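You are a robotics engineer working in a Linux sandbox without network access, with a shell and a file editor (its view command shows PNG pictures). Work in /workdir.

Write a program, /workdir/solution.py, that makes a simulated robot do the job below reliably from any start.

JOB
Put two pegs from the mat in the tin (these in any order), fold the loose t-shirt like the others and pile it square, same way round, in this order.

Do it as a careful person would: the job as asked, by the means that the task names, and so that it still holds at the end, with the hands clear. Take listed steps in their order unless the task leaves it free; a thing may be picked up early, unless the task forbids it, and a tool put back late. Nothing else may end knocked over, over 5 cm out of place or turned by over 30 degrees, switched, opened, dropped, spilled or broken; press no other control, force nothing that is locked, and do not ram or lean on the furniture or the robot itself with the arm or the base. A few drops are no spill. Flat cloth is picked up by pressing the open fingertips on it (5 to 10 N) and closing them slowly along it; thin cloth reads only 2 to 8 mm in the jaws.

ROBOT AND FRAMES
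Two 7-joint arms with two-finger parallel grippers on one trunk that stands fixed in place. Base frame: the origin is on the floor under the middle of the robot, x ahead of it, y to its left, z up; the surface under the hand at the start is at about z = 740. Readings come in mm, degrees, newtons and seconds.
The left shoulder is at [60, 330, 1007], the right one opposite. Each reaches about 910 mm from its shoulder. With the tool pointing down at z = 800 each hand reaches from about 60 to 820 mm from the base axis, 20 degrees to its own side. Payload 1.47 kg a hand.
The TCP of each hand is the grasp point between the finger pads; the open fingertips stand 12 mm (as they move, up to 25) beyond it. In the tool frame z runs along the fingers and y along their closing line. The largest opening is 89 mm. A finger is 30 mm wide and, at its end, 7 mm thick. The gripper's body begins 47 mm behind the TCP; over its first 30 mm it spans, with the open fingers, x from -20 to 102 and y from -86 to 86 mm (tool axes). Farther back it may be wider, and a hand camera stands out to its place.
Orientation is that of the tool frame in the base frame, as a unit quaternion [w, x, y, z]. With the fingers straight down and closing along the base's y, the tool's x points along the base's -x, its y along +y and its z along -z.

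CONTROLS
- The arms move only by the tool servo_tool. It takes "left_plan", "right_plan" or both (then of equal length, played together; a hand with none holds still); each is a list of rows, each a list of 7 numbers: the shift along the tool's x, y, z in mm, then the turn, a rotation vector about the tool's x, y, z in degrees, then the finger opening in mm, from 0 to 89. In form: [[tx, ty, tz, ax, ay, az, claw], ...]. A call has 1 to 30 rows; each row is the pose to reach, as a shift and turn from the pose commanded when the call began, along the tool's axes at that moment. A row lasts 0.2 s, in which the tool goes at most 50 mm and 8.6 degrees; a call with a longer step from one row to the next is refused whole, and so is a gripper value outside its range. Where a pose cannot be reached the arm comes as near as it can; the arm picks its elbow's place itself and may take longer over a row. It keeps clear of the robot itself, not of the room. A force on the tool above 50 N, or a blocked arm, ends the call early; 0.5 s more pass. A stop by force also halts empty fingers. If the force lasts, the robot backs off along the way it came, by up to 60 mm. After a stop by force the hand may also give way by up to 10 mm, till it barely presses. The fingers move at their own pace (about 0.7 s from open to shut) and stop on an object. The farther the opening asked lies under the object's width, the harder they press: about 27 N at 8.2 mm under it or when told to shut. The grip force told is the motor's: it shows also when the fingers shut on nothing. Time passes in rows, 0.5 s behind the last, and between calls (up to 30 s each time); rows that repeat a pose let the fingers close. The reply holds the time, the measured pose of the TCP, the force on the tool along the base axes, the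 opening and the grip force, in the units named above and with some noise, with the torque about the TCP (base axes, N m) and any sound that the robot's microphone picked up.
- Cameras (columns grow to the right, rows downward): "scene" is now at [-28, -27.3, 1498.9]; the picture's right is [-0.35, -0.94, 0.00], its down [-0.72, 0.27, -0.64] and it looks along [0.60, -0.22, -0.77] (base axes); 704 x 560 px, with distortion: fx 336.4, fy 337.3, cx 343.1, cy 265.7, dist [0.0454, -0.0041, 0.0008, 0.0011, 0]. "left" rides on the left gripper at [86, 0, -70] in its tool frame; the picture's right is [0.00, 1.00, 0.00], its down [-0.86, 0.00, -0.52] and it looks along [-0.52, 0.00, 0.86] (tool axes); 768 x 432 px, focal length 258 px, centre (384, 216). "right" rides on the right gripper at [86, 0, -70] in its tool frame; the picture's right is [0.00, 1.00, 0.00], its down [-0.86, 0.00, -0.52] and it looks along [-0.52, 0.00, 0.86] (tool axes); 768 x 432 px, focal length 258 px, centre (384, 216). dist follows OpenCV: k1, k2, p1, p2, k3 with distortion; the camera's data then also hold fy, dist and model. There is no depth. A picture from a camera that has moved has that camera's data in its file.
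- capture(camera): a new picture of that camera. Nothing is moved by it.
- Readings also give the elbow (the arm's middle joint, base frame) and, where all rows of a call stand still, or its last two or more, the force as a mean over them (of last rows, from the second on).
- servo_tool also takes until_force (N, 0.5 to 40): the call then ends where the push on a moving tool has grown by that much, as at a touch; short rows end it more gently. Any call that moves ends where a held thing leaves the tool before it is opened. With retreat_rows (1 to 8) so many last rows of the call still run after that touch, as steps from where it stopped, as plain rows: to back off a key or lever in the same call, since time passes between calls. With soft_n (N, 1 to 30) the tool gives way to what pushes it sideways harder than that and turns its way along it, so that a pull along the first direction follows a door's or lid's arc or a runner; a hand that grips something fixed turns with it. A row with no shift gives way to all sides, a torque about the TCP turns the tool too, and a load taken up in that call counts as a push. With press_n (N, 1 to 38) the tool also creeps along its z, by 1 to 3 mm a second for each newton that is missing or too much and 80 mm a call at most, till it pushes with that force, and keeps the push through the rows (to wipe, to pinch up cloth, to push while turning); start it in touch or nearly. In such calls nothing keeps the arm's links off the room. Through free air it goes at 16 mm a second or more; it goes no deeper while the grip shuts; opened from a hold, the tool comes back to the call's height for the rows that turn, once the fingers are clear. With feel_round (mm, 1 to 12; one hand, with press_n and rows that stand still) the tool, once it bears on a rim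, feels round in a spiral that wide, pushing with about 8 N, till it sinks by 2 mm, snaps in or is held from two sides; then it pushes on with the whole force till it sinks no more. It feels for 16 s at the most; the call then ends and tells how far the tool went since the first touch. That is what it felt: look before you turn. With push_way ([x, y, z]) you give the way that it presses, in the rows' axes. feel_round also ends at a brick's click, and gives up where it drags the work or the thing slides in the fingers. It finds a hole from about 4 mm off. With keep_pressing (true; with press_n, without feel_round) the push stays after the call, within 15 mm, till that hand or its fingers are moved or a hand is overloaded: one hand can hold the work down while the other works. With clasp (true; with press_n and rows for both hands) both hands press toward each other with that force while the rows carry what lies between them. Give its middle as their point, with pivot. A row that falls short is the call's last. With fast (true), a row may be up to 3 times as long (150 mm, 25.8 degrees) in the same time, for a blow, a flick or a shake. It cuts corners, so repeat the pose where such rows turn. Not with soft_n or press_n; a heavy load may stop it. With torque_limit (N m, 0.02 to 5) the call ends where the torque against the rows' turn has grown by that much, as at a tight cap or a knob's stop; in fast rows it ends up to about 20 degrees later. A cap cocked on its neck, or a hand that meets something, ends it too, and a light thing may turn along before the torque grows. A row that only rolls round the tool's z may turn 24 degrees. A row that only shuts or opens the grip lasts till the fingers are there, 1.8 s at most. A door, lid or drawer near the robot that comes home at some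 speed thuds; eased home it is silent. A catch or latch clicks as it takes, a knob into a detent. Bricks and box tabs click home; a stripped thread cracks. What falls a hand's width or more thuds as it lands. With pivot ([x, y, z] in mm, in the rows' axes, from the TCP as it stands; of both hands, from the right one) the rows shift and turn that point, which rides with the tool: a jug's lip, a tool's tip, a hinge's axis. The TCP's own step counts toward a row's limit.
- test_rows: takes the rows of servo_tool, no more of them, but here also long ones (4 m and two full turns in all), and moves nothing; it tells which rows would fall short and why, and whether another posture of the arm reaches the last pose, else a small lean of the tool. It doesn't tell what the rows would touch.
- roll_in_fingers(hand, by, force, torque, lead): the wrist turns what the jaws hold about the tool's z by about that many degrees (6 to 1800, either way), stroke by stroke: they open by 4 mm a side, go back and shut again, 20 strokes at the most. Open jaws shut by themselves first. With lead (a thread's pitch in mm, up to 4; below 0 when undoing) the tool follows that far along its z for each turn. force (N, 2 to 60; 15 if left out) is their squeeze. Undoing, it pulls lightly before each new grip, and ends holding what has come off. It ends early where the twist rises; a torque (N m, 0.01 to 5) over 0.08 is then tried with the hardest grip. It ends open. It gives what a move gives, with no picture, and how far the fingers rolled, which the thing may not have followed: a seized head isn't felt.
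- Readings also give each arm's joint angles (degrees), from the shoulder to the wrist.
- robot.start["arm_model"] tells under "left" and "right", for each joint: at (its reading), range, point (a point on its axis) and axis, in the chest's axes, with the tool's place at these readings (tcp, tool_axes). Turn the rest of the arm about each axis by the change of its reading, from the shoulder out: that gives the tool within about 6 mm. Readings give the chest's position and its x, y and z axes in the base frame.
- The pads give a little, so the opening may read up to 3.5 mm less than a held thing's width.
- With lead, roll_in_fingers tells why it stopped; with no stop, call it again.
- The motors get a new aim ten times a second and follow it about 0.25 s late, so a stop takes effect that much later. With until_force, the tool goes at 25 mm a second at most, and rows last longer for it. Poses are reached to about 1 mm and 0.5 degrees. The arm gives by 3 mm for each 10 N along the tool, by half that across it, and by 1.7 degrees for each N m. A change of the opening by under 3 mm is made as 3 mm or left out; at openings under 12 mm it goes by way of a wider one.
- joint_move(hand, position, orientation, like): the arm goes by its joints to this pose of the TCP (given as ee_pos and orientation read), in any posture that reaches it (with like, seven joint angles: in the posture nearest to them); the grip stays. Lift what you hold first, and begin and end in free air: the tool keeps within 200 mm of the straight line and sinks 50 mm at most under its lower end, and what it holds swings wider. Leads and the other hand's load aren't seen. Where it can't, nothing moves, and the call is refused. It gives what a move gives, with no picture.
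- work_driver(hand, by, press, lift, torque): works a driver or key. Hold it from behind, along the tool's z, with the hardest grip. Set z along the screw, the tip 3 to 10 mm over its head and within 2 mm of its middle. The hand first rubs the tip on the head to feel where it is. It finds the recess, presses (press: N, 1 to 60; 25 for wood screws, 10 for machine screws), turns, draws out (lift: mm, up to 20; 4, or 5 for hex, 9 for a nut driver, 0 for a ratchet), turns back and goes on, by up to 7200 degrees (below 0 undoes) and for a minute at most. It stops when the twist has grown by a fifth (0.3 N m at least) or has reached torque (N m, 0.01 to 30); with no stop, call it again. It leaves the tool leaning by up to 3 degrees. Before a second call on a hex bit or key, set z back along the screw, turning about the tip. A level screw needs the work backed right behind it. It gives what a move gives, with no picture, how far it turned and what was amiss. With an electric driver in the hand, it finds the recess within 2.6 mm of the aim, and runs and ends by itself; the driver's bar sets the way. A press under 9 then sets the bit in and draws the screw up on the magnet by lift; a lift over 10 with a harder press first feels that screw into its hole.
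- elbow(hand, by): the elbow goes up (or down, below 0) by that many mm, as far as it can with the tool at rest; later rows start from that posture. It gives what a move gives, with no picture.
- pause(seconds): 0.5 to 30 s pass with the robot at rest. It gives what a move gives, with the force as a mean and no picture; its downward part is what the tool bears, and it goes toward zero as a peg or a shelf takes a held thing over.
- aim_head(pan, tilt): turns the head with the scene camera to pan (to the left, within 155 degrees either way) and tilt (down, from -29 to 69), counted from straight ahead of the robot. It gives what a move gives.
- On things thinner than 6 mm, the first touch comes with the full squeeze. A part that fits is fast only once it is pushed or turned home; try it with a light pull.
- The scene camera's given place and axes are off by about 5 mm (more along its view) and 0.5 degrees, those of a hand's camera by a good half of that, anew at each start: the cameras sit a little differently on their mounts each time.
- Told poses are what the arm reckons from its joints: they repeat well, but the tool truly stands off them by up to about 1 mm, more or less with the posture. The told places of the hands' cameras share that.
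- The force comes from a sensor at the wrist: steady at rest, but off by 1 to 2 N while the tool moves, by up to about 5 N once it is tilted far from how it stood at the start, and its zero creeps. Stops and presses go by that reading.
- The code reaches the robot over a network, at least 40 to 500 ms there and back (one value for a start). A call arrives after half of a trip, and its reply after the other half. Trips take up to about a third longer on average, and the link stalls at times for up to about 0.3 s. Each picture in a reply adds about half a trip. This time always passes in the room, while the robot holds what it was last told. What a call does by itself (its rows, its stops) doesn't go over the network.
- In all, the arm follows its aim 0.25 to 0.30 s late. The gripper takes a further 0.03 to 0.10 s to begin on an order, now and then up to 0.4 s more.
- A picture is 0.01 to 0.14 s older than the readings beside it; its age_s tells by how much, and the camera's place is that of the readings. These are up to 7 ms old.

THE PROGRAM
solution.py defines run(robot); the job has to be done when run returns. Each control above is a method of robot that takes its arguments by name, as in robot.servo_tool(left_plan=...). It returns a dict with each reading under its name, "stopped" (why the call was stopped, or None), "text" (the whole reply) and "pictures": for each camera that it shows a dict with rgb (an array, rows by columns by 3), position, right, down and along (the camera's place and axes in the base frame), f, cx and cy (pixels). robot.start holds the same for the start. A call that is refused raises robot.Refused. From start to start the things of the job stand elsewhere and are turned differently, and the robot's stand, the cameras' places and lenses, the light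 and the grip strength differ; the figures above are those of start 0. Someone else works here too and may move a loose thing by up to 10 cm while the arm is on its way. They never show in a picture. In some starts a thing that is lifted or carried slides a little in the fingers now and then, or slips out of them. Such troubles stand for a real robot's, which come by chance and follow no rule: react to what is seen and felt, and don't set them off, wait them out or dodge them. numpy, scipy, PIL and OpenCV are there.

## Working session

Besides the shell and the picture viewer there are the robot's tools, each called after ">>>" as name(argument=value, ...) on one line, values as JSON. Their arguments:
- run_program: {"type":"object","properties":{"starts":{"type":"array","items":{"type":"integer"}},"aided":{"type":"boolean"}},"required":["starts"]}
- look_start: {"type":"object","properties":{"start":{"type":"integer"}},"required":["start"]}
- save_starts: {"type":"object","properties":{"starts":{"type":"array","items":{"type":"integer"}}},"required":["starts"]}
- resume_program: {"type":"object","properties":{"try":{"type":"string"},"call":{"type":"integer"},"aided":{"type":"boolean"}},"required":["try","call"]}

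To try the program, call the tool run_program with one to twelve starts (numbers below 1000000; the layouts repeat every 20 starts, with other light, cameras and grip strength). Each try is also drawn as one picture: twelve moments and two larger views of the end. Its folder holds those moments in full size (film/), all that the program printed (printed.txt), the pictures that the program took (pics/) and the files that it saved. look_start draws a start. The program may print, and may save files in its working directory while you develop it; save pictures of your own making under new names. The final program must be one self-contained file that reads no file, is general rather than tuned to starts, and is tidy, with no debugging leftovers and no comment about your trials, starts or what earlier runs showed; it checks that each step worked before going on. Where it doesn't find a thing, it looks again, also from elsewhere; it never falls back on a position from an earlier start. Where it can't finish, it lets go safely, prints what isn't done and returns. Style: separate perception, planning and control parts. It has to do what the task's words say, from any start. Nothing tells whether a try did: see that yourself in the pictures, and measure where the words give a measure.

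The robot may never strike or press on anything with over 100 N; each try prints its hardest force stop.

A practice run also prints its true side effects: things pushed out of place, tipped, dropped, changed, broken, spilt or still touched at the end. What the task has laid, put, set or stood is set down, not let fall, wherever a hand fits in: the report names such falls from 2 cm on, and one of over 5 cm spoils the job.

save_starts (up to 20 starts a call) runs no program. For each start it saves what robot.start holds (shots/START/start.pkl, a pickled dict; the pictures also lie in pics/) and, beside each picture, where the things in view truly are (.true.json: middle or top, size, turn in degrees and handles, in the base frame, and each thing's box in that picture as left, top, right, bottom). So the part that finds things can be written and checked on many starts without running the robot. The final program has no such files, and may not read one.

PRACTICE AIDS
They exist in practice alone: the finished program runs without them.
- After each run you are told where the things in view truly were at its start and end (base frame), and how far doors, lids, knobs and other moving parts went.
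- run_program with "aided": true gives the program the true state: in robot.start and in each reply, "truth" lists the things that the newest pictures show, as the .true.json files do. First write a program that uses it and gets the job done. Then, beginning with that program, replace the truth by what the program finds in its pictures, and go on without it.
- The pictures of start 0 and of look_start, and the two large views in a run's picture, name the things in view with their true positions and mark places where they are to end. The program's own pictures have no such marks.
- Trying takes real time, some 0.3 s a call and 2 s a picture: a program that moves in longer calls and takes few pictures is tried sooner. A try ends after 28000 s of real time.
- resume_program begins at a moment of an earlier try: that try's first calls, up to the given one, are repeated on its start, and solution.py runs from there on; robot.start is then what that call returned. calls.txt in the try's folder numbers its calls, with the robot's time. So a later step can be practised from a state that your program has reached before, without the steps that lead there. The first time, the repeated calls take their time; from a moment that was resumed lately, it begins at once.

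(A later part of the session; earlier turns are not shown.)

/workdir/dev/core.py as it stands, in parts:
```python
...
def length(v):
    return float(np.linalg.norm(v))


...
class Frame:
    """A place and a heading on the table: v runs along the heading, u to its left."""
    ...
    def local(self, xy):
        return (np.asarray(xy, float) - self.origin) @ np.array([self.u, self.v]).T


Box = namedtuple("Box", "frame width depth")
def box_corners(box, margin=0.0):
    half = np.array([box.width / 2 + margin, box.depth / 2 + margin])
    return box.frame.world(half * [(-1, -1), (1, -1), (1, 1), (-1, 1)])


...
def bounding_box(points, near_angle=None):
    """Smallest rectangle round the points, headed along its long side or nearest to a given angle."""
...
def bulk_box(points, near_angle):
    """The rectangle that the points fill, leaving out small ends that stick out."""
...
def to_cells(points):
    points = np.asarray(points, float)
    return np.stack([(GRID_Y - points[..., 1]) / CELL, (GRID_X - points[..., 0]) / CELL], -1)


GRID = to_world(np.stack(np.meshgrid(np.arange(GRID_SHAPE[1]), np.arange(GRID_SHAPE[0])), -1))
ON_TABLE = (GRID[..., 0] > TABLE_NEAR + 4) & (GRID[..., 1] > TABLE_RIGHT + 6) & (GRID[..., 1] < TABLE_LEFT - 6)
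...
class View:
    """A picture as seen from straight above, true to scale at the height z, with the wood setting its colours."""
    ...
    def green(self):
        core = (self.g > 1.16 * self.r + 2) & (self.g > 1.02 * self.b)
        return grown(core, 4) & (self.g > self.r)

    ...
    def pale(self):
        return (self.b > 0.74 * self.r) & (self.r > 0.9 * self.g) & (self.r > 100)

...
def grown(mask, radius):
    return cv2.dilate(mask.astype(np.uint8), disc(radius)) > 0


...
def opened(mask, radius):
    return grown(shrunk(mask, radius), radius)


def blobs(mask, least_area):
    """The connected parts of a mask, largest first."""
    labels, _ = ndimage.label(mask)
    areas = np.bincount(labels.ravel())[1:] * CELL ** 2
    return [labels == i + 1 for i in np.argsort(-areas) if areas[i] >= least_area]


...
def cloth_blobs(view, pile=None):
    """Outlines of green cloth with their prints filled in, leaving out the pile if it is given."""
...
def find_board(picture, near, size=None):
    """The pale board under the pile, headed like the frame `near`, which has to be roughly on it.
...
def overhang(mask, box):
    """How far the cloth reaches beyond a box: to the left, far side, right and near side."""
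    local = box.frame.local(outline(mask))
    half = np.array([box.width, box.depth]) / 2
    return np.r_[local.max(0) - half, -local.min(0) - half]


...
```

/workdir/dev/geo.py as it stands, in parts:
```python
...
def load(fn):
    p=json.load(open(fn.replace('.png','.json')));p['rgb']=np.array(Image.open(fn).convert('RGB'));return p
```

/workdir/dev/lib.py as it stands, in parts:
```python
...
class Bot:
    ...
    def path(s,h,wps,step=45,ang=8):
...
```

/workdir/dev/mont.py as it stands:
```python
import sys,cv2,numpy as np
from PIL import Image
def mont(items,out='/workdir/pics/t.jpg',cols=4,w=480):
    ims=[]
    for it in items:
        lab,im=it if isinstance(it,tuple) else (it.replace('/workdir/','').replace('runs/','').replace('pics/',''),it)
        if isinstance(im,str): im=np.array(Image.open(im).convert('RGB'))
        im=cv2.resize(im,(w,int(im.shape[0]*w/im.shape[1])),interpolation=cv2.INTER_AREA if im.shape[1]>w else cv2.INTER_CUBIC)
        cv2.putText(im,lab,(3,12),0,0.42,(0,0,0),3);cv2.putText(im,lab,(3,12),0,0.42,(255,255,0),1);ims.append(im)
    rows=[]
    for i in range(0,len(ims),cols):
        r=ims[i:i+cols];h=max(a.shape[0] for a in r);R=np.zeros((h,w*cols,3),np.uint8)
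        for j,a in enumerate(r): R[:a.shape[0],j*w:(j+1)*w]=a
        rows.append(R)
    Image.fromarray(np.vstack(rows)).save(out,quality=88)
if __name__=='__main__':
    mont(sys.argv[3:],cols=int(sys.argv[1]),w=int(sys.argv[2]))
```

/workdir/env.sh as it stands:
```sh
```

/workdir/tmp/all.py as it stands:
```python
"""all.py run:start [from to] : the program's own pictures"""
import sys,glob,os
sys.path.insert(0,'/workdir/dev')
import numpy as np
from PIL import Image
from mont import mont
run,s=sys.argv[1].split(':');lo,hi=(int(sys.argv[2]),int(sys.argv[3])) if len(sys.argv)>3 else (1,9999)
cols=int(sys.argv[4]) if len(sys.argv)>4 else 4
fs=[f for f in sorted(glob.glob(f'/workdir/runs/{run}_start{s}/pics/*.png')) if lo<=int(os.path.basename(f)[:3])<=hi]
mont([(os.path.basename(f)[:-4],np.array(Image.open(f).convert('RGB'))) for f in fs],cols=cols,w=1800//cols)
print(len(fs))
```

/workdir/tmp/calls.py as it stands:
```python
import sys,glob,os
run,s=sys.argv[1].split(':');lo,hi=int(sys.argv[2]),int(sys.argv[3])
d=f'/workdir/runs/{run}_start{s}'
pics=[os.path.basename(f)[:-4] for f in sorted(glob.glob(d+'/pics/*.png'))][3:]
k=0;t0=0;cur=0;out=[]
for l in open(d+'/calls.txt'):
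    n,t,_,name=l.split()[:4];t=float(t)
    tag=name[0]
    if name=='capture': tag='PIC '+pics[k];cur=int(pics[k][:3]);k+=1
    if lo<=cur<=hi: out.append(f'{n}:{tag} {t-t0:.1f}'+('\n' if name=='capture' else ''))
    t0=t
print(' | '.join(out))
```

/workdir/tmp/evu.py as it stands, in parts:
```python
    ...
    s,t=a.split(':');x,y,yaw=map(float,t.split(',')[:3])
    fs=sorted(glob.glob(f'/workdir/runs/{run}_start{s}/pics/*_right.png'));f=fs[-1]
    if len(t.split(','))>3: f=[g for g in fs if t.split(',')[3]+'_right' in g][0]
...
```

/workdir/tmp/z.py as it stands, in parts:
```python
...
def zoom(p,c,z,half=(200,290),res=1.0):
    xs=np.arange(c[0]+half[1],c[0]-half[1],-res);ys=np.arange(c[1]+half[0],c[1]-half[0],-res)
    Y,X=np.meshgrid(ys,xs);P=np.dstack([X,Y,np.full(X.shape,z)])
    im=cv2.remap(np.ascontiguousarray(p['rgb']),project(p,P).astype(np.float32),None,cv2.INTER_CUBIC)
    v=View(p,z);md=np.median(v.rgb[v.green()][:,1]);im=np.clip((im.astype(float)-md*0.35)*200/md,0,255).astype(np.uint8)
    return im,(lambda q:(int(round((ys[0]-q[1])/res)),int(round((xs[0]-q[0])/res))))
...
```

>>> run_program(starts=[309,310,300,307,316])

```text
start 309: the program ran to its end; ended at 350 s after 168 calls; force stops 0; side effects: none; picture: runs/032_start309/film.png
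truly, at the start (base frame, mm): peg middle [482.0, -57.0, 756.0], turned -95.0 degrees; tin top [586.0, -92.0, 752.0], turned -109.0 degrees; peg middle [425.0, -37.0, 756.0], turned -120.0 degrees; green t-shirt middle [506.0, -385.0, 775.0], its own corners (two of the hem, then the upper outer ends) [[587.0, -389.0, 742.0], [511.0, -408.0, 741.0], [490.0, -287.0, 741.0], [567.0, -458.0, 743.0]], the middle of its top edge [415.0, -332.0, 741.0], 17% lying open; mat middle [520.0, -69.0, 744.0], turned -109.0 degrees; tin middle [586.0, -92.0, 768.0], turned -109.0 degrees; folded green t-shirt middle [488.0, -767.0, 779.0], turned -95.0 degrees; folded green t-shirt middle [497.0, -768.0, 758.0], turned -97.0 degrees; cream linen board middle [493.0, -765.0, 744.0], turned -96.0 degrees
truly, at the end (base frame, mm): peg middle [604.0, -90.0, 760.0], turned -108.0 degrees; tin top [586.0, -92.0, 752.0], turned -109.0 degrees; peg middle [567.0, -78.0, 760.0], turned -109.0 degrees; green t-shirt middle [474.0, -777.0, 801.0], its own corners (two of the hem, then the upper outer ends) [[616.0, -726.0, 803.0], [599.0, -803.0, 807.0], [457.0, -807.0, 801.0], [436.0, -827.0, 812.0]], the middle of its top edge [577.0, -783.0, 798.0], 31% lying open; mat middle [520.0, -69.0, 744.0], turned -109.0 degrees; tin middle [586.0, -92.0, 768.0], turned -109.0 degrees; folded green t-shirt middle [492.0, -772.0, 779.0], turned -93.0 degrees; folded green t-shirt middle [501.0, -772.0, 758.0], turned -96.0 degrees; cream linen board middle [498.0, -770.0, 744.0], turned -94.0 degrees
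Taking the shoulders again: the left hand caught no cloth
Done.

start 310: the program ran to its end; ended at 398 s after 205 calls; force stops 0; side effects: none; picture: runs/032_start310/film.png
truly, at the start (base frame, mm): peg middle [464.0, -16.0, 756.0], turned -71.0 degrees; tin top [574.0, -6.0, 752.0], turned -85.0 degrees; peg middle [405.0, -21.0, 756.0], turned -96.0 degrees; green t-shirt middle [524.0, -365.0, 775.0], its own corners (two of the hem, then the upper outer ends) [[444.0, -360.0, 742.0], [519.0, -342.0, 741.0], [541.0, -463.0, 741.0], [463.0, -292.0, 743.0]], the middle of its top edge [615.0, -418.0, 741.0], 17% lying open; mat middle [504.0, -12.0, 744.0], turned -85.0 degrees; tin middle [574.0, -6.0, 768.0], turned -85.0 degrees; folded green t-shirt middle [485.0, -769.0, 779.0], turned -76.0 degrees; folded green t-shirt middle [495.0, -756.0, 758.0], turned -78.0 degrees; cream linen board middle [490.0, -765.0, 744.0], turned -77.0 degrees
truly, at the end (base frame, mm): peg middle [592.0, -5.0, 760.0], turned -86.0 degrees; tin top [574.0, -6.0, 752.0], turned -85.0 degrees; peg middle [554.0, -8.0, 760.0], turned -85.0 degrees; green t-shirt middle [465.0, -724.0, 800.0], its own corners (two of the hem, then the upper outer ends) [[538.0, -631.0, 798.0], [588.0, -712.0, 803.0], [448.0, -742.0, 797.0], [488.0, -644.0, 807.0]], the middle of its top edge [559.0, -674.0, 797.0], 32% lying open; mat middle [504.0, -12.0, 744.0], turned -85.0 degrees; tin middle [574.0, -6.0, 768.0], turned -85.0 degrees; folded green t-shirt middle [468.0, -725.0, 779.0], turned -55.0 degrees; folded green t-shirt middle [473.0, -716.0, 758.0], turned -58.0 degrees; cream linen board middle [471.0, -720.0, 744.0], turned -57.0 degrees
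Putting the board back again: the board is not in sight
Putting the board back again: the board is not in sight
Putting the board back again: the board is not in sight
The shirt has to be done again: the board is not in sight
Not done: the shirt is not neatly on the pile, since the board is not in sight; the board with the pile is not back in its place.

start 300: the program ran to its end; ended at 374 s after 166 calls; force stops 0; side effects: none; picture: runs/032_start300/film.png
truly, at the start (base frame, mm): peg middle [510.0, -32.0, 756.0], turned -74.0 degrees; tin top [620.0, -28.0, 752.0], turned -88.0 degrees; peg middle [450.0, -35.0, 756.0], turned -99.0 degrees; green t-shirt middle [524.0, -365.0, 775.0], its own corners (two of the hem, then the upper outer ends) [[443.0, -360.0, 742.0], [519.0, -342.0, 741.0], [541.0, -463.0, 741.0], [463.0, -292.0, 743.0]], the middle of its top edge [615.0, -418.0, 741.0], 17% lying open; mat middle [550.0, -31.0, 744.0], turned -88.0 degrees; tin middle [620.0, -28.0, 768.0], turned -88.0 degrees; folded green t-shirt middle [546.0, -733.0, 779.0], turned -78.0 degrees
truly, at the end (base frame, mm): peg middle [634.0, -33.0, 760.0], turned -88.0 degrees; tin top [620.0, -30.0, 752.0], turned -87.0 degrees; peg middle [597.0, -35.0, 760.0], turned -85.0 degrees; green t-shirt middle [539.0, -729.0, 799.0], its own corners (two of the hem, then the upper outer ends) [[631.0, -643.0, 800.0], [675.0, -730.0, 803.0], [546.0, -681.0, 794.0], [565.0, -739.0, 804.0]], the middle of its top edge [644.0, -717.0, 795.0], 31% lying open; mat middle [550.0, -32.0, 744.0], turned -87.0 degrees; tin middle [620.0, -30.0, 768.0], turned -87.0 degrees; folded green t-shirt middle [546.0, -723.0, 779.0], turned -73.0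 degrees; folded green t-shirt middle [556.0, -710.0, 758.0], turned -76.0 degrees; cream linen board middle [551.0, -719.0, 744.0], turned -74.0 degrees
Spreading the shirt again: the left hand caught no cloth
Done.

start 307: the program ran to its end; ended at 419 s after 205 calls; force stops 0; side effects: none; picture: runs/032_start307/film.png
truly, at the start (base frame, mm): peg middle [492.0, 16.0, 756.0], turned -68.0 degrees; tin top [601.0, 32.0, 752.0], turned -82.0 degrees; peg middle [432.0, 8.0, 756.0], turned -93.0 degrees; green t-shirt middle [506.0, -385.0, 775.0], its own corners (two of the hem, then the upper outer ends) [[587.0, -389.0, 742.0], [511.0, -408.0, 741.0], [490.0, -287.0, 741.0], [567.0, -458.0, 743.0]], the middle of its top edge [415.0, -332.0, 741.0], 17% lying open; mat middle [531.0, 22.0, 744.0], turned -82.0 degrees; tin middle [601.0, 32.0, 768.0], turned -82.0 degrees
truly, at the end (base frame, mm): peg middle [577.0, 24.0, 760.0], turned -81.0 degrees; tin top [601.0, 32.0, 752.0], turned -82.0 degrees; peg middle [613.0, 32.0, 760.0], turned -81.0 degrees; green t-shirt middle [487.0, -764.0, 801.0], its own corners (two of the hem, then the upper outer ends) [[627.0, -757.0, 803.0], [577.0, -808.0, 797.0], [535.0, -757.0, 801.0], [464.0, -813.0, 810.0]], the middle of its top edge [601.0, -776.0, 804.0], 28% lying open; mat middle [531.0, 22.0, 744.0], turned -82.0 degrees; tin middle [601.0, 32.0, 768.0], turned -82.0 degrees; folded green t-shirt middle [496.0, -765.0, 779.0], turned -110.0 degrees; folded green t-shirt middle [506.0, -763.0, 758.0], turned -113.0 degrees; cream linen board middle [502.0, -765.0, 744.0], turned -111.0 degrees
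Trying a peg again: a finger came down on something
Done.

start 316: the program ran to its end; ended at 314 s after 165 calls; force stops 0; side effects: none; picture: runs/032_start316/film.png
truly, at the start (base frame, mm): peg middle [503.0, -19.0, 756.0], turned -78.0 degrees; tin top [612.0, -23.0, 752.0], turned -92.0 degrees; peg middle [443.0, -17.0, 756.0], turned -103.0 degrees; green t-shirt middle [524.0, -365.0, 775.0], its own corners (two of the hem, then the upper outer ends) [[444.0, -360.0, 742.0], [519.0, -342.0, 741.0], [541.0, -463.0, 741.0], [463.0, -292.0, 743.0]], the middle of its top edge [615.0, -418.0, 741.0], 17% lying open; mat middle [543.0, -20.0, 744.0], turned -92.0 degrees; tin middle [612.0, -23.0, 768.0], turned -92.0 degrees
truly, at the end (base frame, mm): peg middle [629.0, -20.0, 760.0], turned -91.0 degrees; tin top [613.0, -23.0, 752.0], turned -92.0 degrees; peg middle [591.0, -22.0, 760.0], turned -91.0 degrees; green t-shirt middle [521.0, -836.0, 801.0], its own corners (two of the hem, then the upper outer ends) [[618.0, -773.0, 805.0], [642.0, -844.0, 799.0], [511.0, -889.0, 798.0], [538.0, -802.0, 801.0]], the middle of its top edge [625.0, -815.0, 799.0], 30% lying open; mat middle [543.0, -20.0, 744.0], turned -92.0 degrees; tin middle [613.0, -23.0, 768.0], turned -92.0 degrees; folded green t-shirt middle [530.0, -838.0, 779.0], turned -75.0 degrees; folded green t-shirt middle [540.0, -825.0, 758.0], turned -78.0 degrees; cream linen board middle [535.0, -833.0, 744.0], turned -77.0 degrees
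Done.
```

```bash
cd /workdir; . ./env.sh; python3 tmp/evu.py 032 309:492,-772,-93 310:468,-725,-55 300:546,-723,-73 307:496,-765,-110 316:530,-838,-75; cp pics/t.jpg pics/t_final.jpg; python3 tmp/all.py 032:310 160 260 5
```

```text
309 bulk 219x250 off u,v [3. 3.] turn 0 minrect 223x255 over L,far,R,near [7. 8. 2. 3.] stick [2. 1. 2. 4.] leaves [-2.  0.] 0
310 bulk 250x249 off u,v [11. 13.] turn 0 minrect 259x258 over L,far,R,near [36. 19. 10. -6.] stick [7. 3. 3. 5.] leaves [-13.  10.] -2
300 bulk 234x243 off u,v [1. 4.] turn -1 minrect 239x250 over L,far,R,near [14.  5. 14.  0.] stick [3. 3. 5. 3.] leaves [-17.   5.] 0
307 bulk 219x240 off u,v [3. 2.] turn -2 minrect 225x248 over L,far,R,near [ 9.  8. -0. -1.] stick [6. 6. 2. 2.] leaves [13. 16.] -1
316 bulk 221x242 off u,v [ 9. -5.] turn 1 minrect 228x247 over L,far,R,near [18. -4. -5.  7.] stick [5. 4. 2. 5.] leaves [4. 7.] 2
19
```

View /workdir/pics/t_final.jpg

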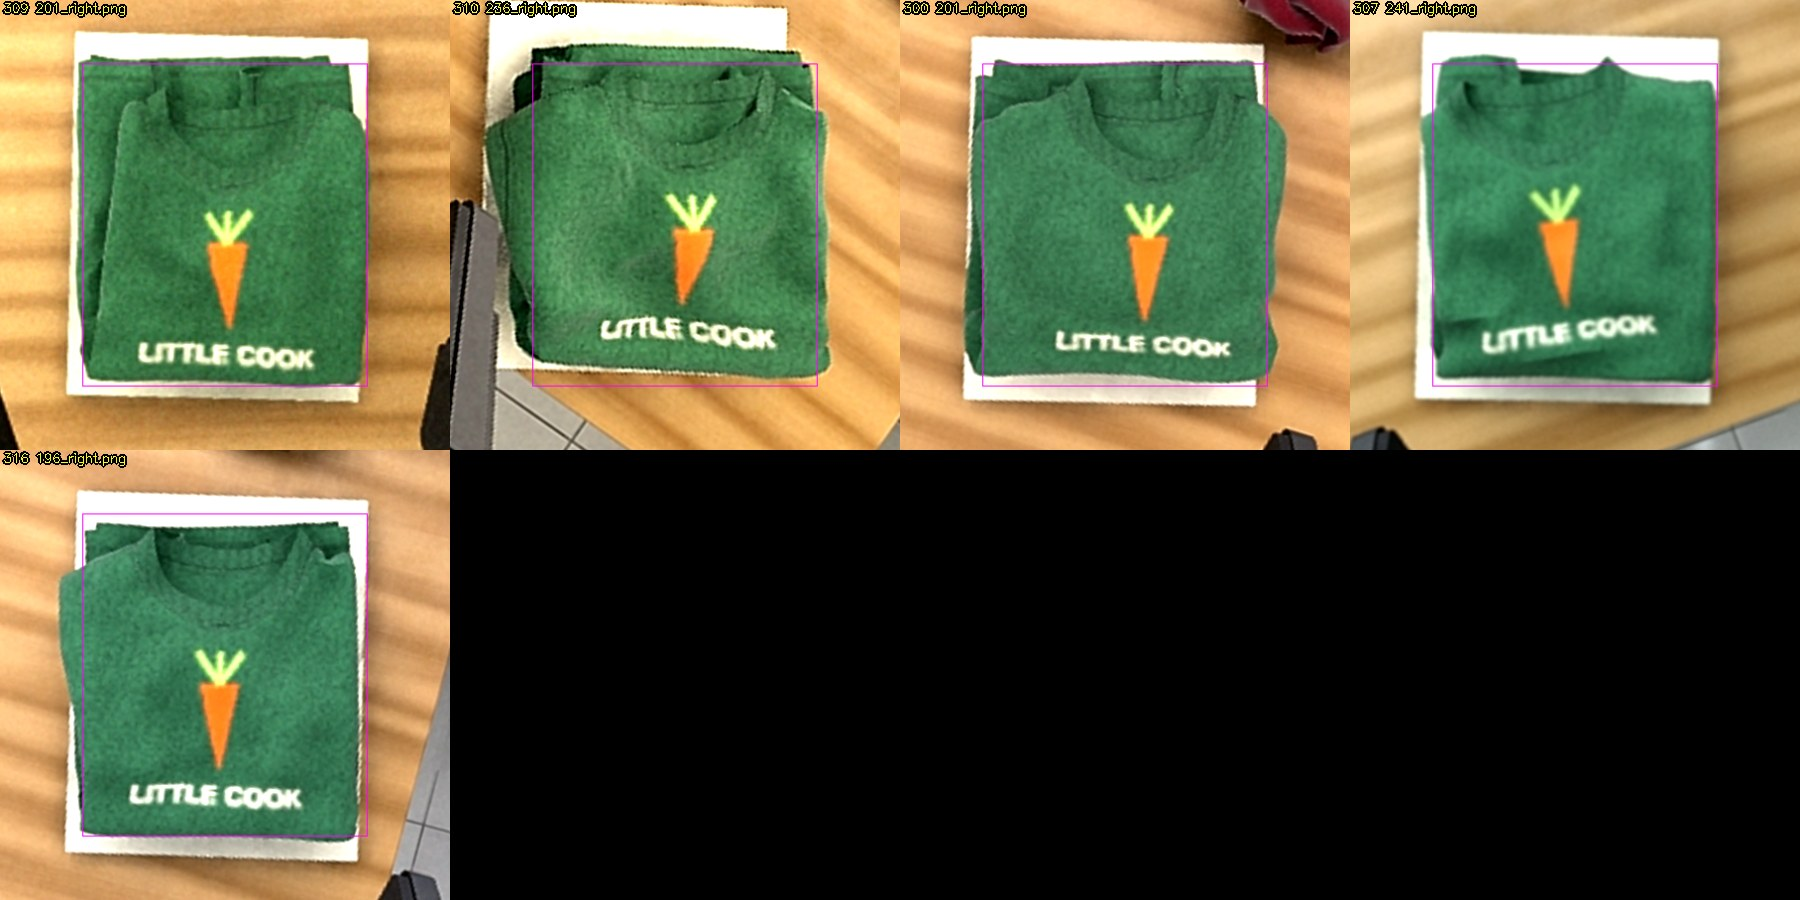

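View /workdir/pics/t.jpg

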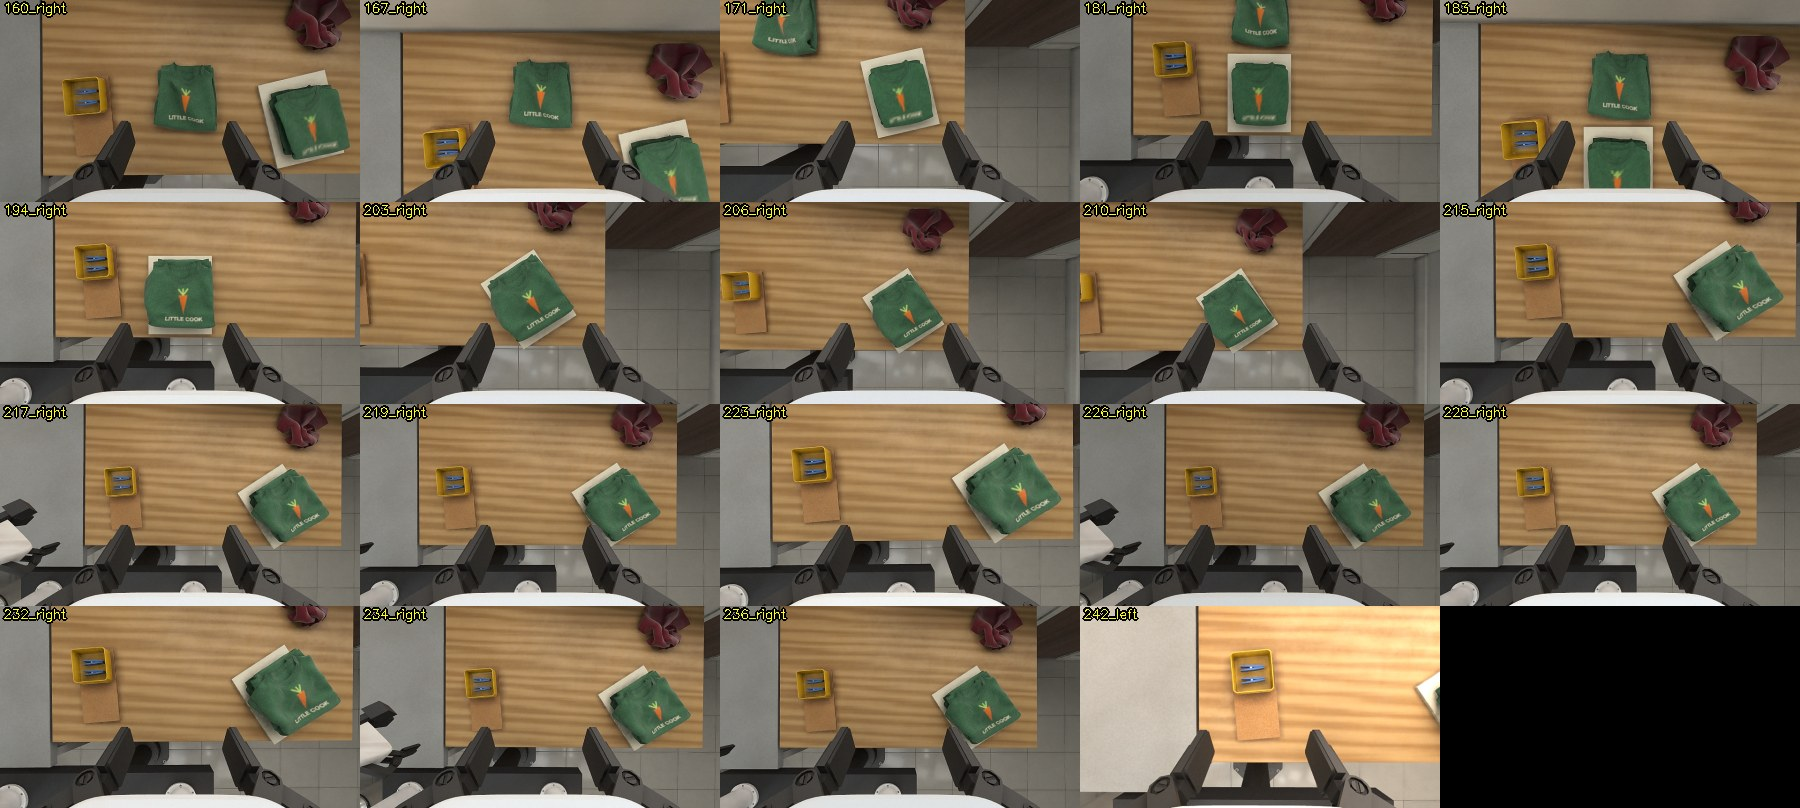

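```bash
cd /workdir; . ./env.sh; cat > tmp/b310.py <<'EOF'
import sys
sys.path[:0]=['/workdir/dev','/workdir/tmp']
from core import *
from geo import load
from mont import mont
it=[]
for n,near in (('171',Frame((490,-765),13)),('194',Frame((460,-325),0)),('203',Frame((490,-765),13)),('206',Frame((490,-765),13)),('210',Frame((490,-765),13))):
    p=load(f'/workdir/runs/032_start310/pics/{n}_right.png')
    view=View(p,748);cloth=ndimage.binary_fill_holes(opened(view.green(),2))
    around=(np.linalg.norm(GRID-near.origin,axis=2)<330)&ON_TABLE&~cloth
    margins=[b for b in blobs(opened(view.pale()&around,2),500) if (b&grown(cloth,14)).any()]
    box=bounding_box(GRID[np.any(margins,0)],near.angle)
    print(n,len(margins),[m.sum()*4 for m in margins],box.frame.origin.round(),round(box.frame.angle,1),box[1:],find_board(p,near,(250,310)))
    im=view.rgb.copy();im[np.any(margins,0)]=(255,0,0);cv2.polylines(im,[to_cells(box_corners(box)).round().astype(np.int32)],True,(0,0,255),1)
    c=to_cells(near.origin).astype(int);it.append((n,im[c[1]-130:c[1]+130,c[0]-130:c[0]+130]))
mont(it,cols=5,w=360)
EOF
python3 tmp/b310.py; python3 tmp/calls.py 032:310 170 182 2>&1 | cut -c1-220; python3 tmp/evu.py 032 310:468,-725,-55,206 >/tmp/o; cat /tmp/o; python3 tmp/b310.py >/dev/null
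```

```text
171 1 [np.int64(22564)] [ 491. -763.] 13.1 (248.2646026611328, 308.0585021972656) Box(frame=<core.Frame object at 0x7fd4f3e6bbd0>, width=250, depth=310)
194 2 [np.int64(5664), np.int64(4372)] [ 457. -323.] 0.0 (245.99996948242188, 305.99993896484375) Box(frame=<core.Frame object at 0x7fd4f3e93e30>, width=250, depth=310)
203 2 [np.int64(8100), np.int64(4012)] [ 451. -722.] 13.0 (334.77349853515625, 413.50299072265625) None
206 2 [np.int64(6336), np.int64(5812)] [ 427. -655.] 33.3 (402.60931396484375, 318.1162109375) None
210 2 [np.int64(8676), np.int64(5252)] [ 387. -739.] 35.7 (327.9256896972656, 481.40087890625) None
139:PIC 171_right 0.4
 | 140:s 2.3 | 141:s 2.1 | 142:s 2.7 | 143:s 5.5 | 144:s 1.1 | 145:s 1.4 | 146:s 1.5 | 147:j 1.2 | 148:PIC 181_right 0.2
 | 149:s 1.7
310 bulk 236x246 off u,v [ 6. 10.] turn -1 minrect 245x251 over L,far,R,near [21. 14.  6. -5.] stick [4. 2. 5. 3.] leaves [-7. 15.] -2
```

View /workdir/pics/t.jpg

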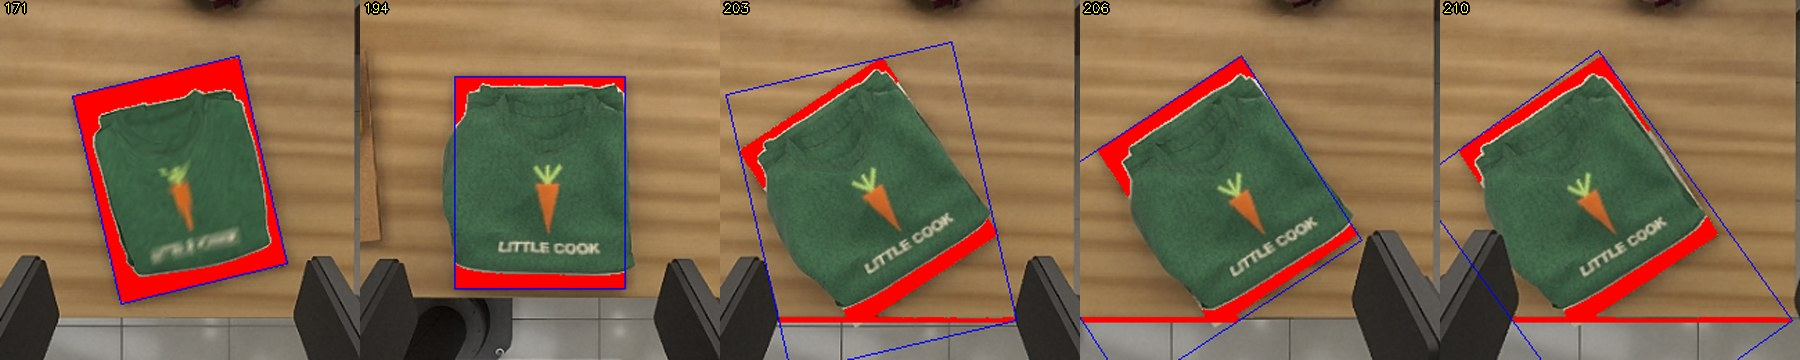

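```bash
cd /workdir; . ./env.sh; python3 - <<'EOF'
import json,glob
f=sorted(glob.glob('shots/0/pics/*scene*.true.json')+glob.glob('start0/pics/*scene*.true.json'))[0]
for t in json.load(open(f)) if isinstance(json.load(open(f)),list) else json.load(open(f))['things']:
    if 'shirt' in t['name'] or 'board' in t['name']: print(t)
for d in sorted(glob.glob('runs/02[4-7]_start*')):
    fs=sorted(glob.glob(d+'/r[0-9]*.json'))
    if fs:
        t=json.load(open(fs[-1]))['truth'];print(d,{k:t[k] for k in t if k not in('own_corners','box','name')})
EOF
```

```text
{'name': 'green t-shirt', 'centre': [524.0, -365.0, 775.0], 'corners': [[415.0, -297.0, 744.0], [496.0, -465.0, 746.0], [622.0, -431.0, 750.0], [562.0, -280.0, 750.0]], 'top_z': 867.0, 'own_corners': [[443.0, -360.0, 742.0], [519.0, -342.0, 741.0], [541.0, -463.0, 741.0], [463.0, -292.0, 743.0]], 'lies_open': 0.17, 'neck': [615.0, -418.0, 741.0], 'box': [356, 224, 424, 302]}
runs/024_start82 {'centre': [438.0, -420.0, 747.0], 'corners': [[300.0, -152.0, 748.0], [316.0, -618.0, 755.0], [662.0, -544.0, 743.0], [542.0, -231.0, 749.0]], 'top_z': 790.0, 'lies_open': 0.66, 'neck': [570.0, -266.0, 744.0]}
runs/024_start89 {'centre': [539.0, -324.0, 769.0], 'corners': [[381.0, -300.0, 756.0], [378.0, -330.0, 743.0], [587.0, -408.0, 776.0], [653.0, -244.0, 749.0]], 'top_z': 831.0, 'lies_open': 0.19, 'neck': [556.0, -343.0, 750.0]}
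runs/024_start93 {'centre': [559.0, -766.0, 801.0], 'corners': [[451.0, -663.0, 802.0], [460.0, -885.0, 794.0], [701.0, -854.0, 802.0], [677.0, -652.0, 782.0]], 'top_z': 822.0, 'lies_open': 0.3, 'neck': [665.0, -781.0, 799.0]}
runs/024_start98 {'centre': [462.0, -755.0, 801.0], 'corners': [[363.0, -641.0, 793.0], [354.0, -875.0, 795.0], [589.0, -853.0, 796.0], [590.0, -646.0, 787.0]], 'top_z': 825.0, 'lies_open': 0.31, 'neck': [568.0, -758.0, 796.0]}
runs/025_start102 {'centre': [443.0, -330.0, 802.0], 'corners': [[340.0, -229.0, 798.0], [339.0, -443.0, 796.0], [588.0, -407.0, 806.0], [544.0, -223.0, 784.0]], 'top_z': 836.0, 'lies_open': 0.28, 'neck': [546.0, -332.0, 800.0]}
runs/025_start105 {'centre': [443.0, -487.0, 771.0], 'corners': [[354.0, -539.0, 754.0], [513.0, -568.0, 776.0], [510.0, -374.0, 747.0], [370.0, -345.0, 743.0]], 'top_z': 846.0, 'lies_open': 0.22, 'neck': [510.0, -482.0, 744.0]}
runs/025_start109 {'centre': [487.0, -768.0, 801.0], 'corners': [[376.0, -870.0, 799.0], [603.0, -877.0, 796.0], [613.0, -668.0, 784.0], [386.0, -653.0, 806.0]], 'top_z': 822.0, 'lies_open': 0.29, 'neck': [595.0, -778.0, 796.0]}
runs/025_start110 {'centre': [481.0, -752.0, 800.0], 'corners': [[342.0, -694.0, 795.0], [424.0, -890.0, 797.0], [632.0, -801.0, 794.0], [571.0, -623.0, 795.0]], 'top_z': 826.0, 'lies_open': 0.29, 'neck': [579.0, -703.0, 800.0]}
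runs/027_start120 {'centre': [540.0, -721.0, 801.0], 'corners': [[414.0, -648.0, 793.0], [466.0, -854.0, 808.0], [692.0, -787.0, 794.0], [638.0, -593.0, 795.0]], 'top_z': 827.0, 'lies_open': 0.29, 'neck': [647.0, -705.0, 795.0]}
runs/027_start123 {'centre': [466.0, -322.0, 767.0], 'corners': [[348.0, -335.0, 787.0], [505.0, -433.0, 763.0], [612.0, -305.0, 747.0], [515.0, -217.0, 750.0]], 'top_z': 812.0, 'lies_open': 0.19, 'neck': [510.0, -270.0, 771.0]}
runs/027_start127 {'centre': [487.0, -761.0, 801.0], 'corners': [[347.0, -819.0, 805.0], [556.0, -896.0, 807.0], [631.0, -691.0, 784.0], [424.0, -627.0, 801.0]], 'top_z': 825.0, 'lies_open': 0.29, 'neck': [594.0, -814.0, 801.0]}
runs/027_start131 {'centre': [480.0, -339.0, 768.0], 'corners': [[360.0, -347.0, 771.0], [553.0, -457.0, 760.0], [611.0, -336.0, 747.0], [521.0, -242.0, 743.0]], 'top_z': 808.0, 'lies_open': 0.2, 'neck': [525.0, -322.0, 782.0]}
runs/027_start134 {'centre': [486.0, -773.0, 802.0], 'corners': [[361.0, -856.0, 800.0], [579.0, -903.0, 794.0], [620.0, -694.0, 790.0], [405.0, -647.0, 803.0]], 'top_z': 830.0, 'lies_open': 0.29, 'neck': [597.0, -794.0, 800.0]}
runs/027_start136 {'centre': [527.0, -838.0, 802.0], 'corners': [[400.0, -763.0, 795.0], [458.0, -968.0, 799.0], [660.0, -914.0, 791.0], [620.0, -710.0, 793.0]], 'top_z': 828.0, 'lies_open': 0.28, 'neck': [632.0, -794.0, 797.0]}
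```

```bash
cd /workdir; . ./env.sh; python3 - <<'EOF'
import json,glob
for f in sorted(glob.glob('shots/13/pics/*.true.json')+glob.glob('shots/4/pics/*.true.json')):
    J=json.load(open(f));J=J if isinstance(J,list) else J['things']
    for t in J:
        if 'folded' in t['name'] or 'board' in t['name']: print(f[-22:],t)
EOF
cat > tmp/tri.py <<'EOF'
"""outline of the laid shirt from two viewpoints, at several heights"""
import sys,glob
sys.path[:0]=['/workdir/dev','/workdir/tmp']
from core import *
from geo import load
for run,s,x,y,yaw,pics in (('032',310,468,-725,-55,('203','206','210','215','217')),('031',301,483,-787,-92,('351','353')),('032',300,546,-723,-73,('201',))):
    fr=Frame((x,y),yaw+90)
    for n in pics:
        p=load(f'/workdir/runs/{run}_start{s}/pics/{n}_right.png');o=[]
        for z in (785,795,805,815):
            v=View(p,z);m=min(cloth_blobs(v),key=lambda m:length(GRID[m].mean(0)-fr.origin));o.append(overhang(m,Box(fr,215,244)).round()[[0,2]].tolist())
        print(s,n,fr.local(p['position'][:2]).round(),round(p['position'][2]),o)
EOF
python3 tmp/tri.py
```

```text
ics/000_left.true.json {'name': 'folded green t-shirt', 'centre': [565.0, -767.0, 779.0], 'size': [215.0, 244.0, 21.0], 'yaw': -90.0, 'tilt': 0, 'foot_top_z': [769.0, 789.0], 'box': [0, 248, 31, 282]}
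ics/000_left.true.json {'name': 'folded green t-shirt', 'centre': [574.0, -764.0, 758.0], 'size': [215.0, 244.0, 21.0], 'yaw': -92.0, 'tilt': 0, 'foot_top_z': [746.0, 770.0], 'box': [0, 223, 46, 277]}
ics/000_left.true.json {'name': 'cream linen board', 'centre': [571.0, -765.0, 744.0], 'size': [250.0, 310.0, 8.0], 'yaw': -91.0, 'tilt': 0, 'foot_top_z': [740.0, 748.0], 'box': [0, 189, 79, 287]}
cs/000_right.true.json {'name': 'folded green t-shirt', 'centre': [565.0, -767.0, 779.0], 'size': [215.0, 244.0, 21.0], 'yaw': -90.0, 'tilt': 0, 'foot_top_z': [769.0, 789.0], 'box': [35, 146, 249, 291]}
cs/000_right.true.json {'name': 'folded green t-shirt', 'centre': [574.0, -764.0, 758.0], 'size': [215.0, 244.0, 21.0], 'yaw': -92.0, 'tilt': 0, 'foot_top_z': [746.0, 770.0], 'box': [121, 145, 259, 266]}
cs/000_right.true.json {'name': 'cream linen board', 'centre': [571.0, -765.0, 744.0], 'size': [250.0, 310.0, 8.0], 'yaw': -91.0, 'tilt': 0, 'foot_top_z': [740.0, 748.0], 'box': [28, 110, 283, 296]}
cs/000_scene.true.json {'name': 'folded green t-shirt', 'centre': [565.0, -767.0, 779.0], 'size': [215.0, 244.0, 21.0], 'yaw': -90.0, 'tilt': 0, 'foot_top_z': [769.0, 789.0], 'box': [408, 183, 472, 216]}
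cs/000_scene.true.json {'name': 'folded green t-shirt', 'centre': [574.0, -764.0, 758.0], 'size': [215.0, 244.0, 21.0], 'yaw': -92.0, 'tilt': 0, 'foot_top_z': [746.0, 770.0], 'box': [406, 198, 429, 220]}
cs/000_scene.true.json {'name': 'cream linen board', 'centre': [571.0, -765.0, 744.0], 'size': [250.0, 310.0, 8.0], 'yaw': -91.0, 'tilt': 0, 'foot_top_z': [740.0, 748.0], 'box': [394, 181, 448, 227]}
310 203 [-27. -29.] 1220 [[27.0, 10.0], [24.0, 8.0], [20.0, 6.0], [16.0, 4.0]]
310 206 [-6. 47.] 1300 [[25.0, 10.0], [22.0, 8.0], [20.0, 5.0], [17.0, 3.0]]
310 210 [-105.  -22.] 1300 [[33.0, 10.0], [28.0, 9.0], [23.0, 9.0], [19.0, 9.0]]
310 215 [354. 199.] 1220 [[39.0, 29.0], [44.0, 18.0], [49.0, 7.0], [54.0, -5.0]]
310 217 [375. 271.] 1300 [[39.0, 25.0], [44.0, 15.0], [49.0, 5.0], [53.0, -5.0]]
301 351 [  3. -31.] 1221 [[9.0, 26.0], [7.0, 23.0], [4.0, 19.0], [2.0, 17.0]]
301 353 [ -3. -24.] 1220 [[11.0, 25.0], [7.0, 23.0], [5.0, 19.0], [2.0, 16.0]]
300 201 [ 16. -23.] 1219 [[18.0, 19.0], [16.0, 15.0], [13.0, 12.0], [11.0, 9.0]]
```

```bash
cd /workdir; . ./env.sh; cat > tmp/ba.py <<'EOF'
import sys,glob,os
sys.path[:0]=['/workdir/dev','/workdir/tmp']
from core import *
from geo import load
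from mont import mont
from z import zoom
A,B,S=[],[],[]
for run,s in (('032',300),('032',310),('032',316),('032',309),('032',307),('031',302),('031',313)):
    fs=sorted(glob.glob(f'/workdir/runs/{run}_start{s}/pics/*_right.png'))[1:];ps=[load(f) for f in fs]
    idx=[i for i,p in enumerate(ps) if abs(p['position'][2]-1180)<6];i=idx[-1];j=idx[0]-1
    for k,z,c,L,h in ((j,746,(540,-340),S,(150,260)),(i,752,(760,-330),A,(150,150)),(i+1,800,(460,-330),B,(150,150))):
        v=View(ps[k],z);m=min(cloth_blobs(v),key=lambda m:length(GRID[m].mean(0)-c));b=bulk_box(GRID[m],0)
        L.append(('%d %s %.0fx%.0f'%(s,fs[k][-13:-10],b.width,b.depth),zoom(ps[k],b.frame.origin,z,h)[0]))
    print(s,[f[-13:-10] for f in (fs[j],fs[i],fs[i+1])],[l.strip() for l in open(f'/workdir/runs/{run}_start{s}/printed.txt')][:1])
rows=[np.hstack([cv2.putText(cv2.resize(im,(256,im.shape[0]*256//300)),t,(2,12),0,0.45,(255,255,0),1) for t,im in L]) for L in (S,A,B)]
cv2.imwrite('/workdir/pics/t.jpg',np.vstack(rows)[...,::-1])
EOF
python3 tmp/ba.py; python3 tmp/calls.py 032:310 181 196 | cut -c1-250; python3 tmp/calls.py 032:300 160 203 | cut -c1-250
```

```text
300 ['141', '178', '189'] ['Spreading the shirt again: the left hand caught no cloth']
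310 ['147', '183', '194'] ['Putting the board back again: the board is not in sight']
316 ['128', '164', '176'] ['Done.']
309 ['132', '168', '179'] ['Taking the shoulders again: the left hand caught no cloth']
307 ['169', '212', '222'] ['Trying a peg again: a finger came down on something']
302 ['139', '175', '186'] ['Done.']
313 ['142', '178', '189'] ['Taking a side again: the right hand caught no cloth']
148:PIC 181_right 0.2
 | 149:s 1.7 | 150:PIC 183_right 0.2
 | 151:s 3.2 | 152:s 1.3 | 153:s 2.2 | 154:s 2.2 | 155:s 3.7 | 156:s 3.4 | 157:s 2.3 | 158:s 2.5 | 159:j 1.6 | 160:PIC 194_right 0.2
 | 161:s 2.9 | 162:s 2.1 | 163:s 2.7 | 164:s 5.5 | 165:s 1.5 | 166:s 2.7 | 167:j 1.7
129:PIC 162_right 0.4
 | 130:s 2.6 | 131:j 1.7 | 132:PIC 165_right 0.4
 | 133:s 2.6 | 134:s 2.4 | 135:s 2.9 | 136:s 5.7 | 137:s 1.5 | 138:s 1.4 | 139:s 1.7 | 140:PIC 174_right 0.4
 | 141:s 1.9 | 142:j 1.6 | 143:PIC 178_right 0.4
 | 144:s 2.7 | 145:s 1.7 | 146:s 2.3 | 147:s 2.3 | 148:s 3.8 | 149:s 3.5 | 150:s 2.0 | 151:s 2.7 | 152:j 1.7 | 153:PIC 189_right 0.5
 | 154:s 3.2 | 155:s 1.6 | 156:s 2.8 | 157:s 5.6 | 158:s 1.7 | 159:s 3.1 | 160:j 2.0 | 161:PIC 198_right 0.4
 | 162:s 1.8 | 163:j 1.1 | 164:PIC 201_right 0.4
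 | 165:s 2.5 | 166:PIC 203_left 0.3
```

View /workdir/pics/t.jpg

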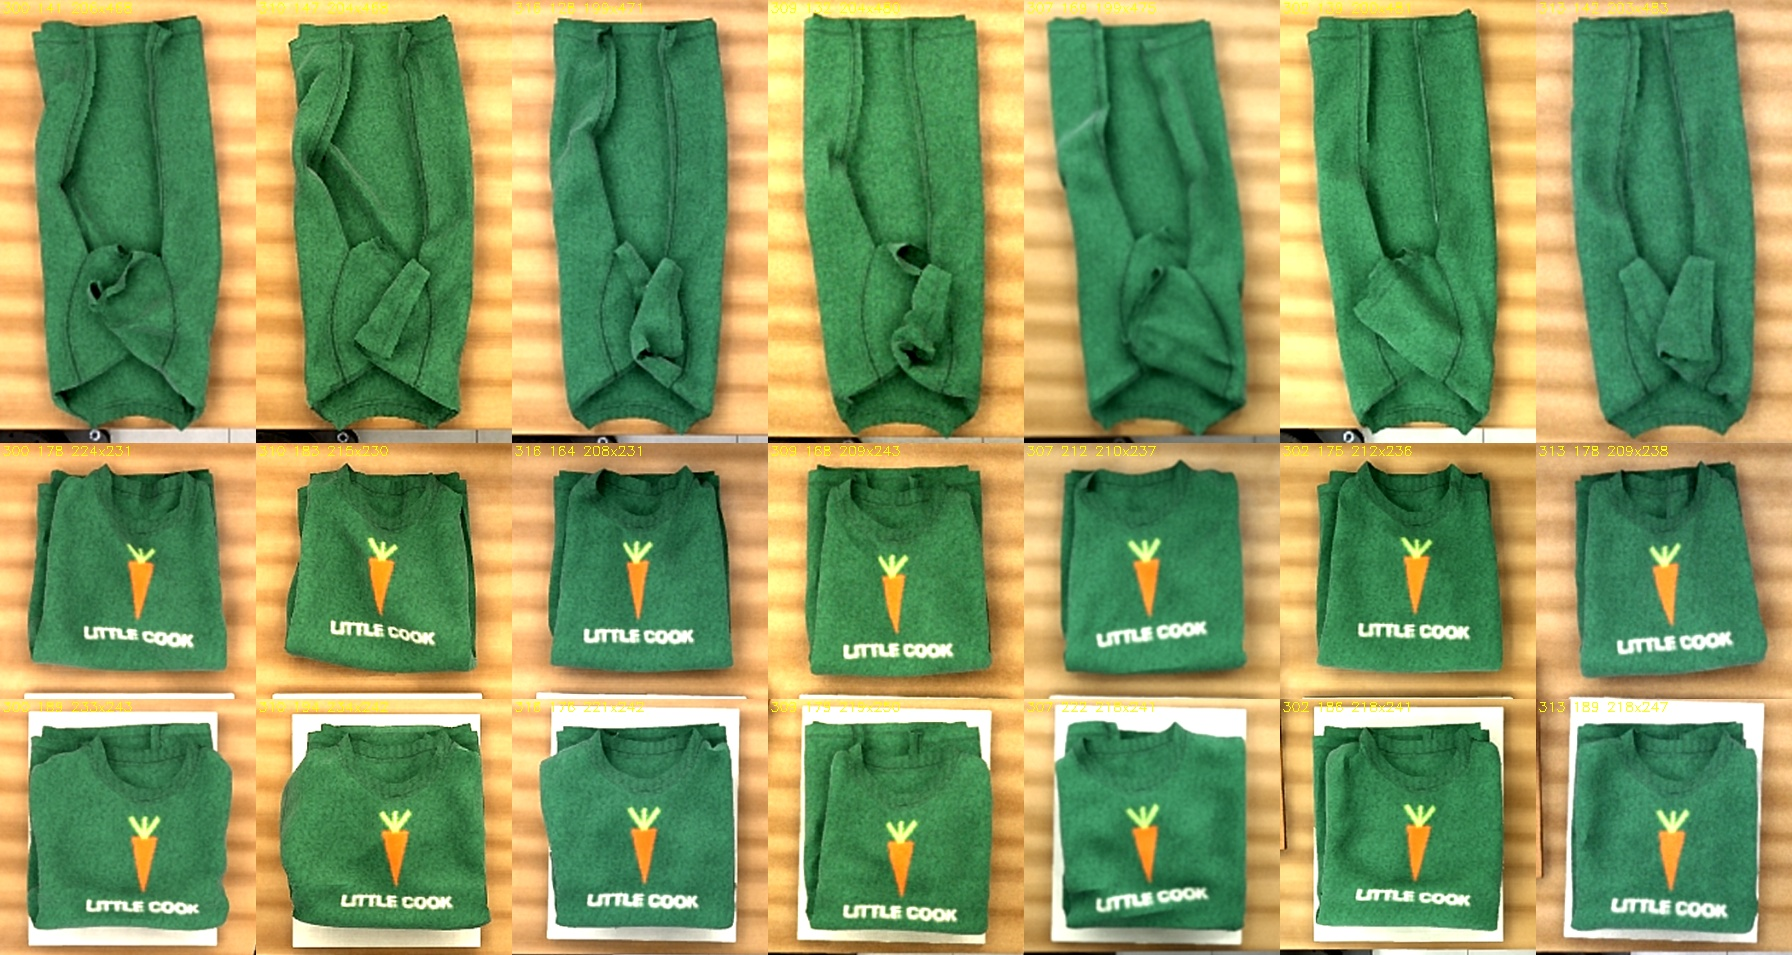

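```bash
cd /workdir; grep -l square_up -r tmp/parts_v* tmp/core_* 2>/dev/null; f=$(grep -l "def square_up" -r tmp/parts_v* tmp/core_* | tail -1); sed -n '/def square_up/,/^    def [a-rt-z]/p' $f; cat tmp/solution_stub.py; sed -n '60,80p' dev/spy.py
```

```text
tmp/parts_v6/5_job.py
    def square_up(self):
        """Slides the shirt on top of the pile till it stands out evenly on all sides."""
        for attempt in range(3):
            view = View(self.look_at_board(self.board.frame), self.pile.top + 6)
            pile = self.pile._replace(frame=Frame(self.pile.frame.origin, self.board.frame.angle))
            beyond = overhang(min(cloth_blobs(view), key=lambda mask: length(GRID[mask].mean(0) - pile.frame.origin)), pile)
            print("overhang", beyond.round(), pile)
            shift = np.maximum(beyond[2:], 0) - np.maximum(beyond[:2], 0)
            if np.abs(shift).max() < 12 or attempt == 2:
                break
            self.slide_cloth(pile.frame.world(50 * unit(shift)), shift @ [pile.frame.u, pile.frame.v], self.pile.top)

    def has_time(self):
import sys
def run(robot):
    sys.path[:0]=['/workdir/dev','/workdir/tmp']
    import spy,exp
    spy.main(robot,exp.exp,limit=5600)
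    spy=Spy(robot,core,**k)
    spy.watch('find_tin','find_pegs','find_folded','find_flank','find_hem','find_body','shoulder_grips','pack_grips','find_board','sleeve_grips','hem_grips','left_reach','is_face_up','lay_line','crossing','find_strip','widest_place','edge_grip')
    try: fn(spy,core)
    except BaseException: spy.log(traceback.format_exc());print(traceback.format_exc()[-200:])
    spy.log('END')
```

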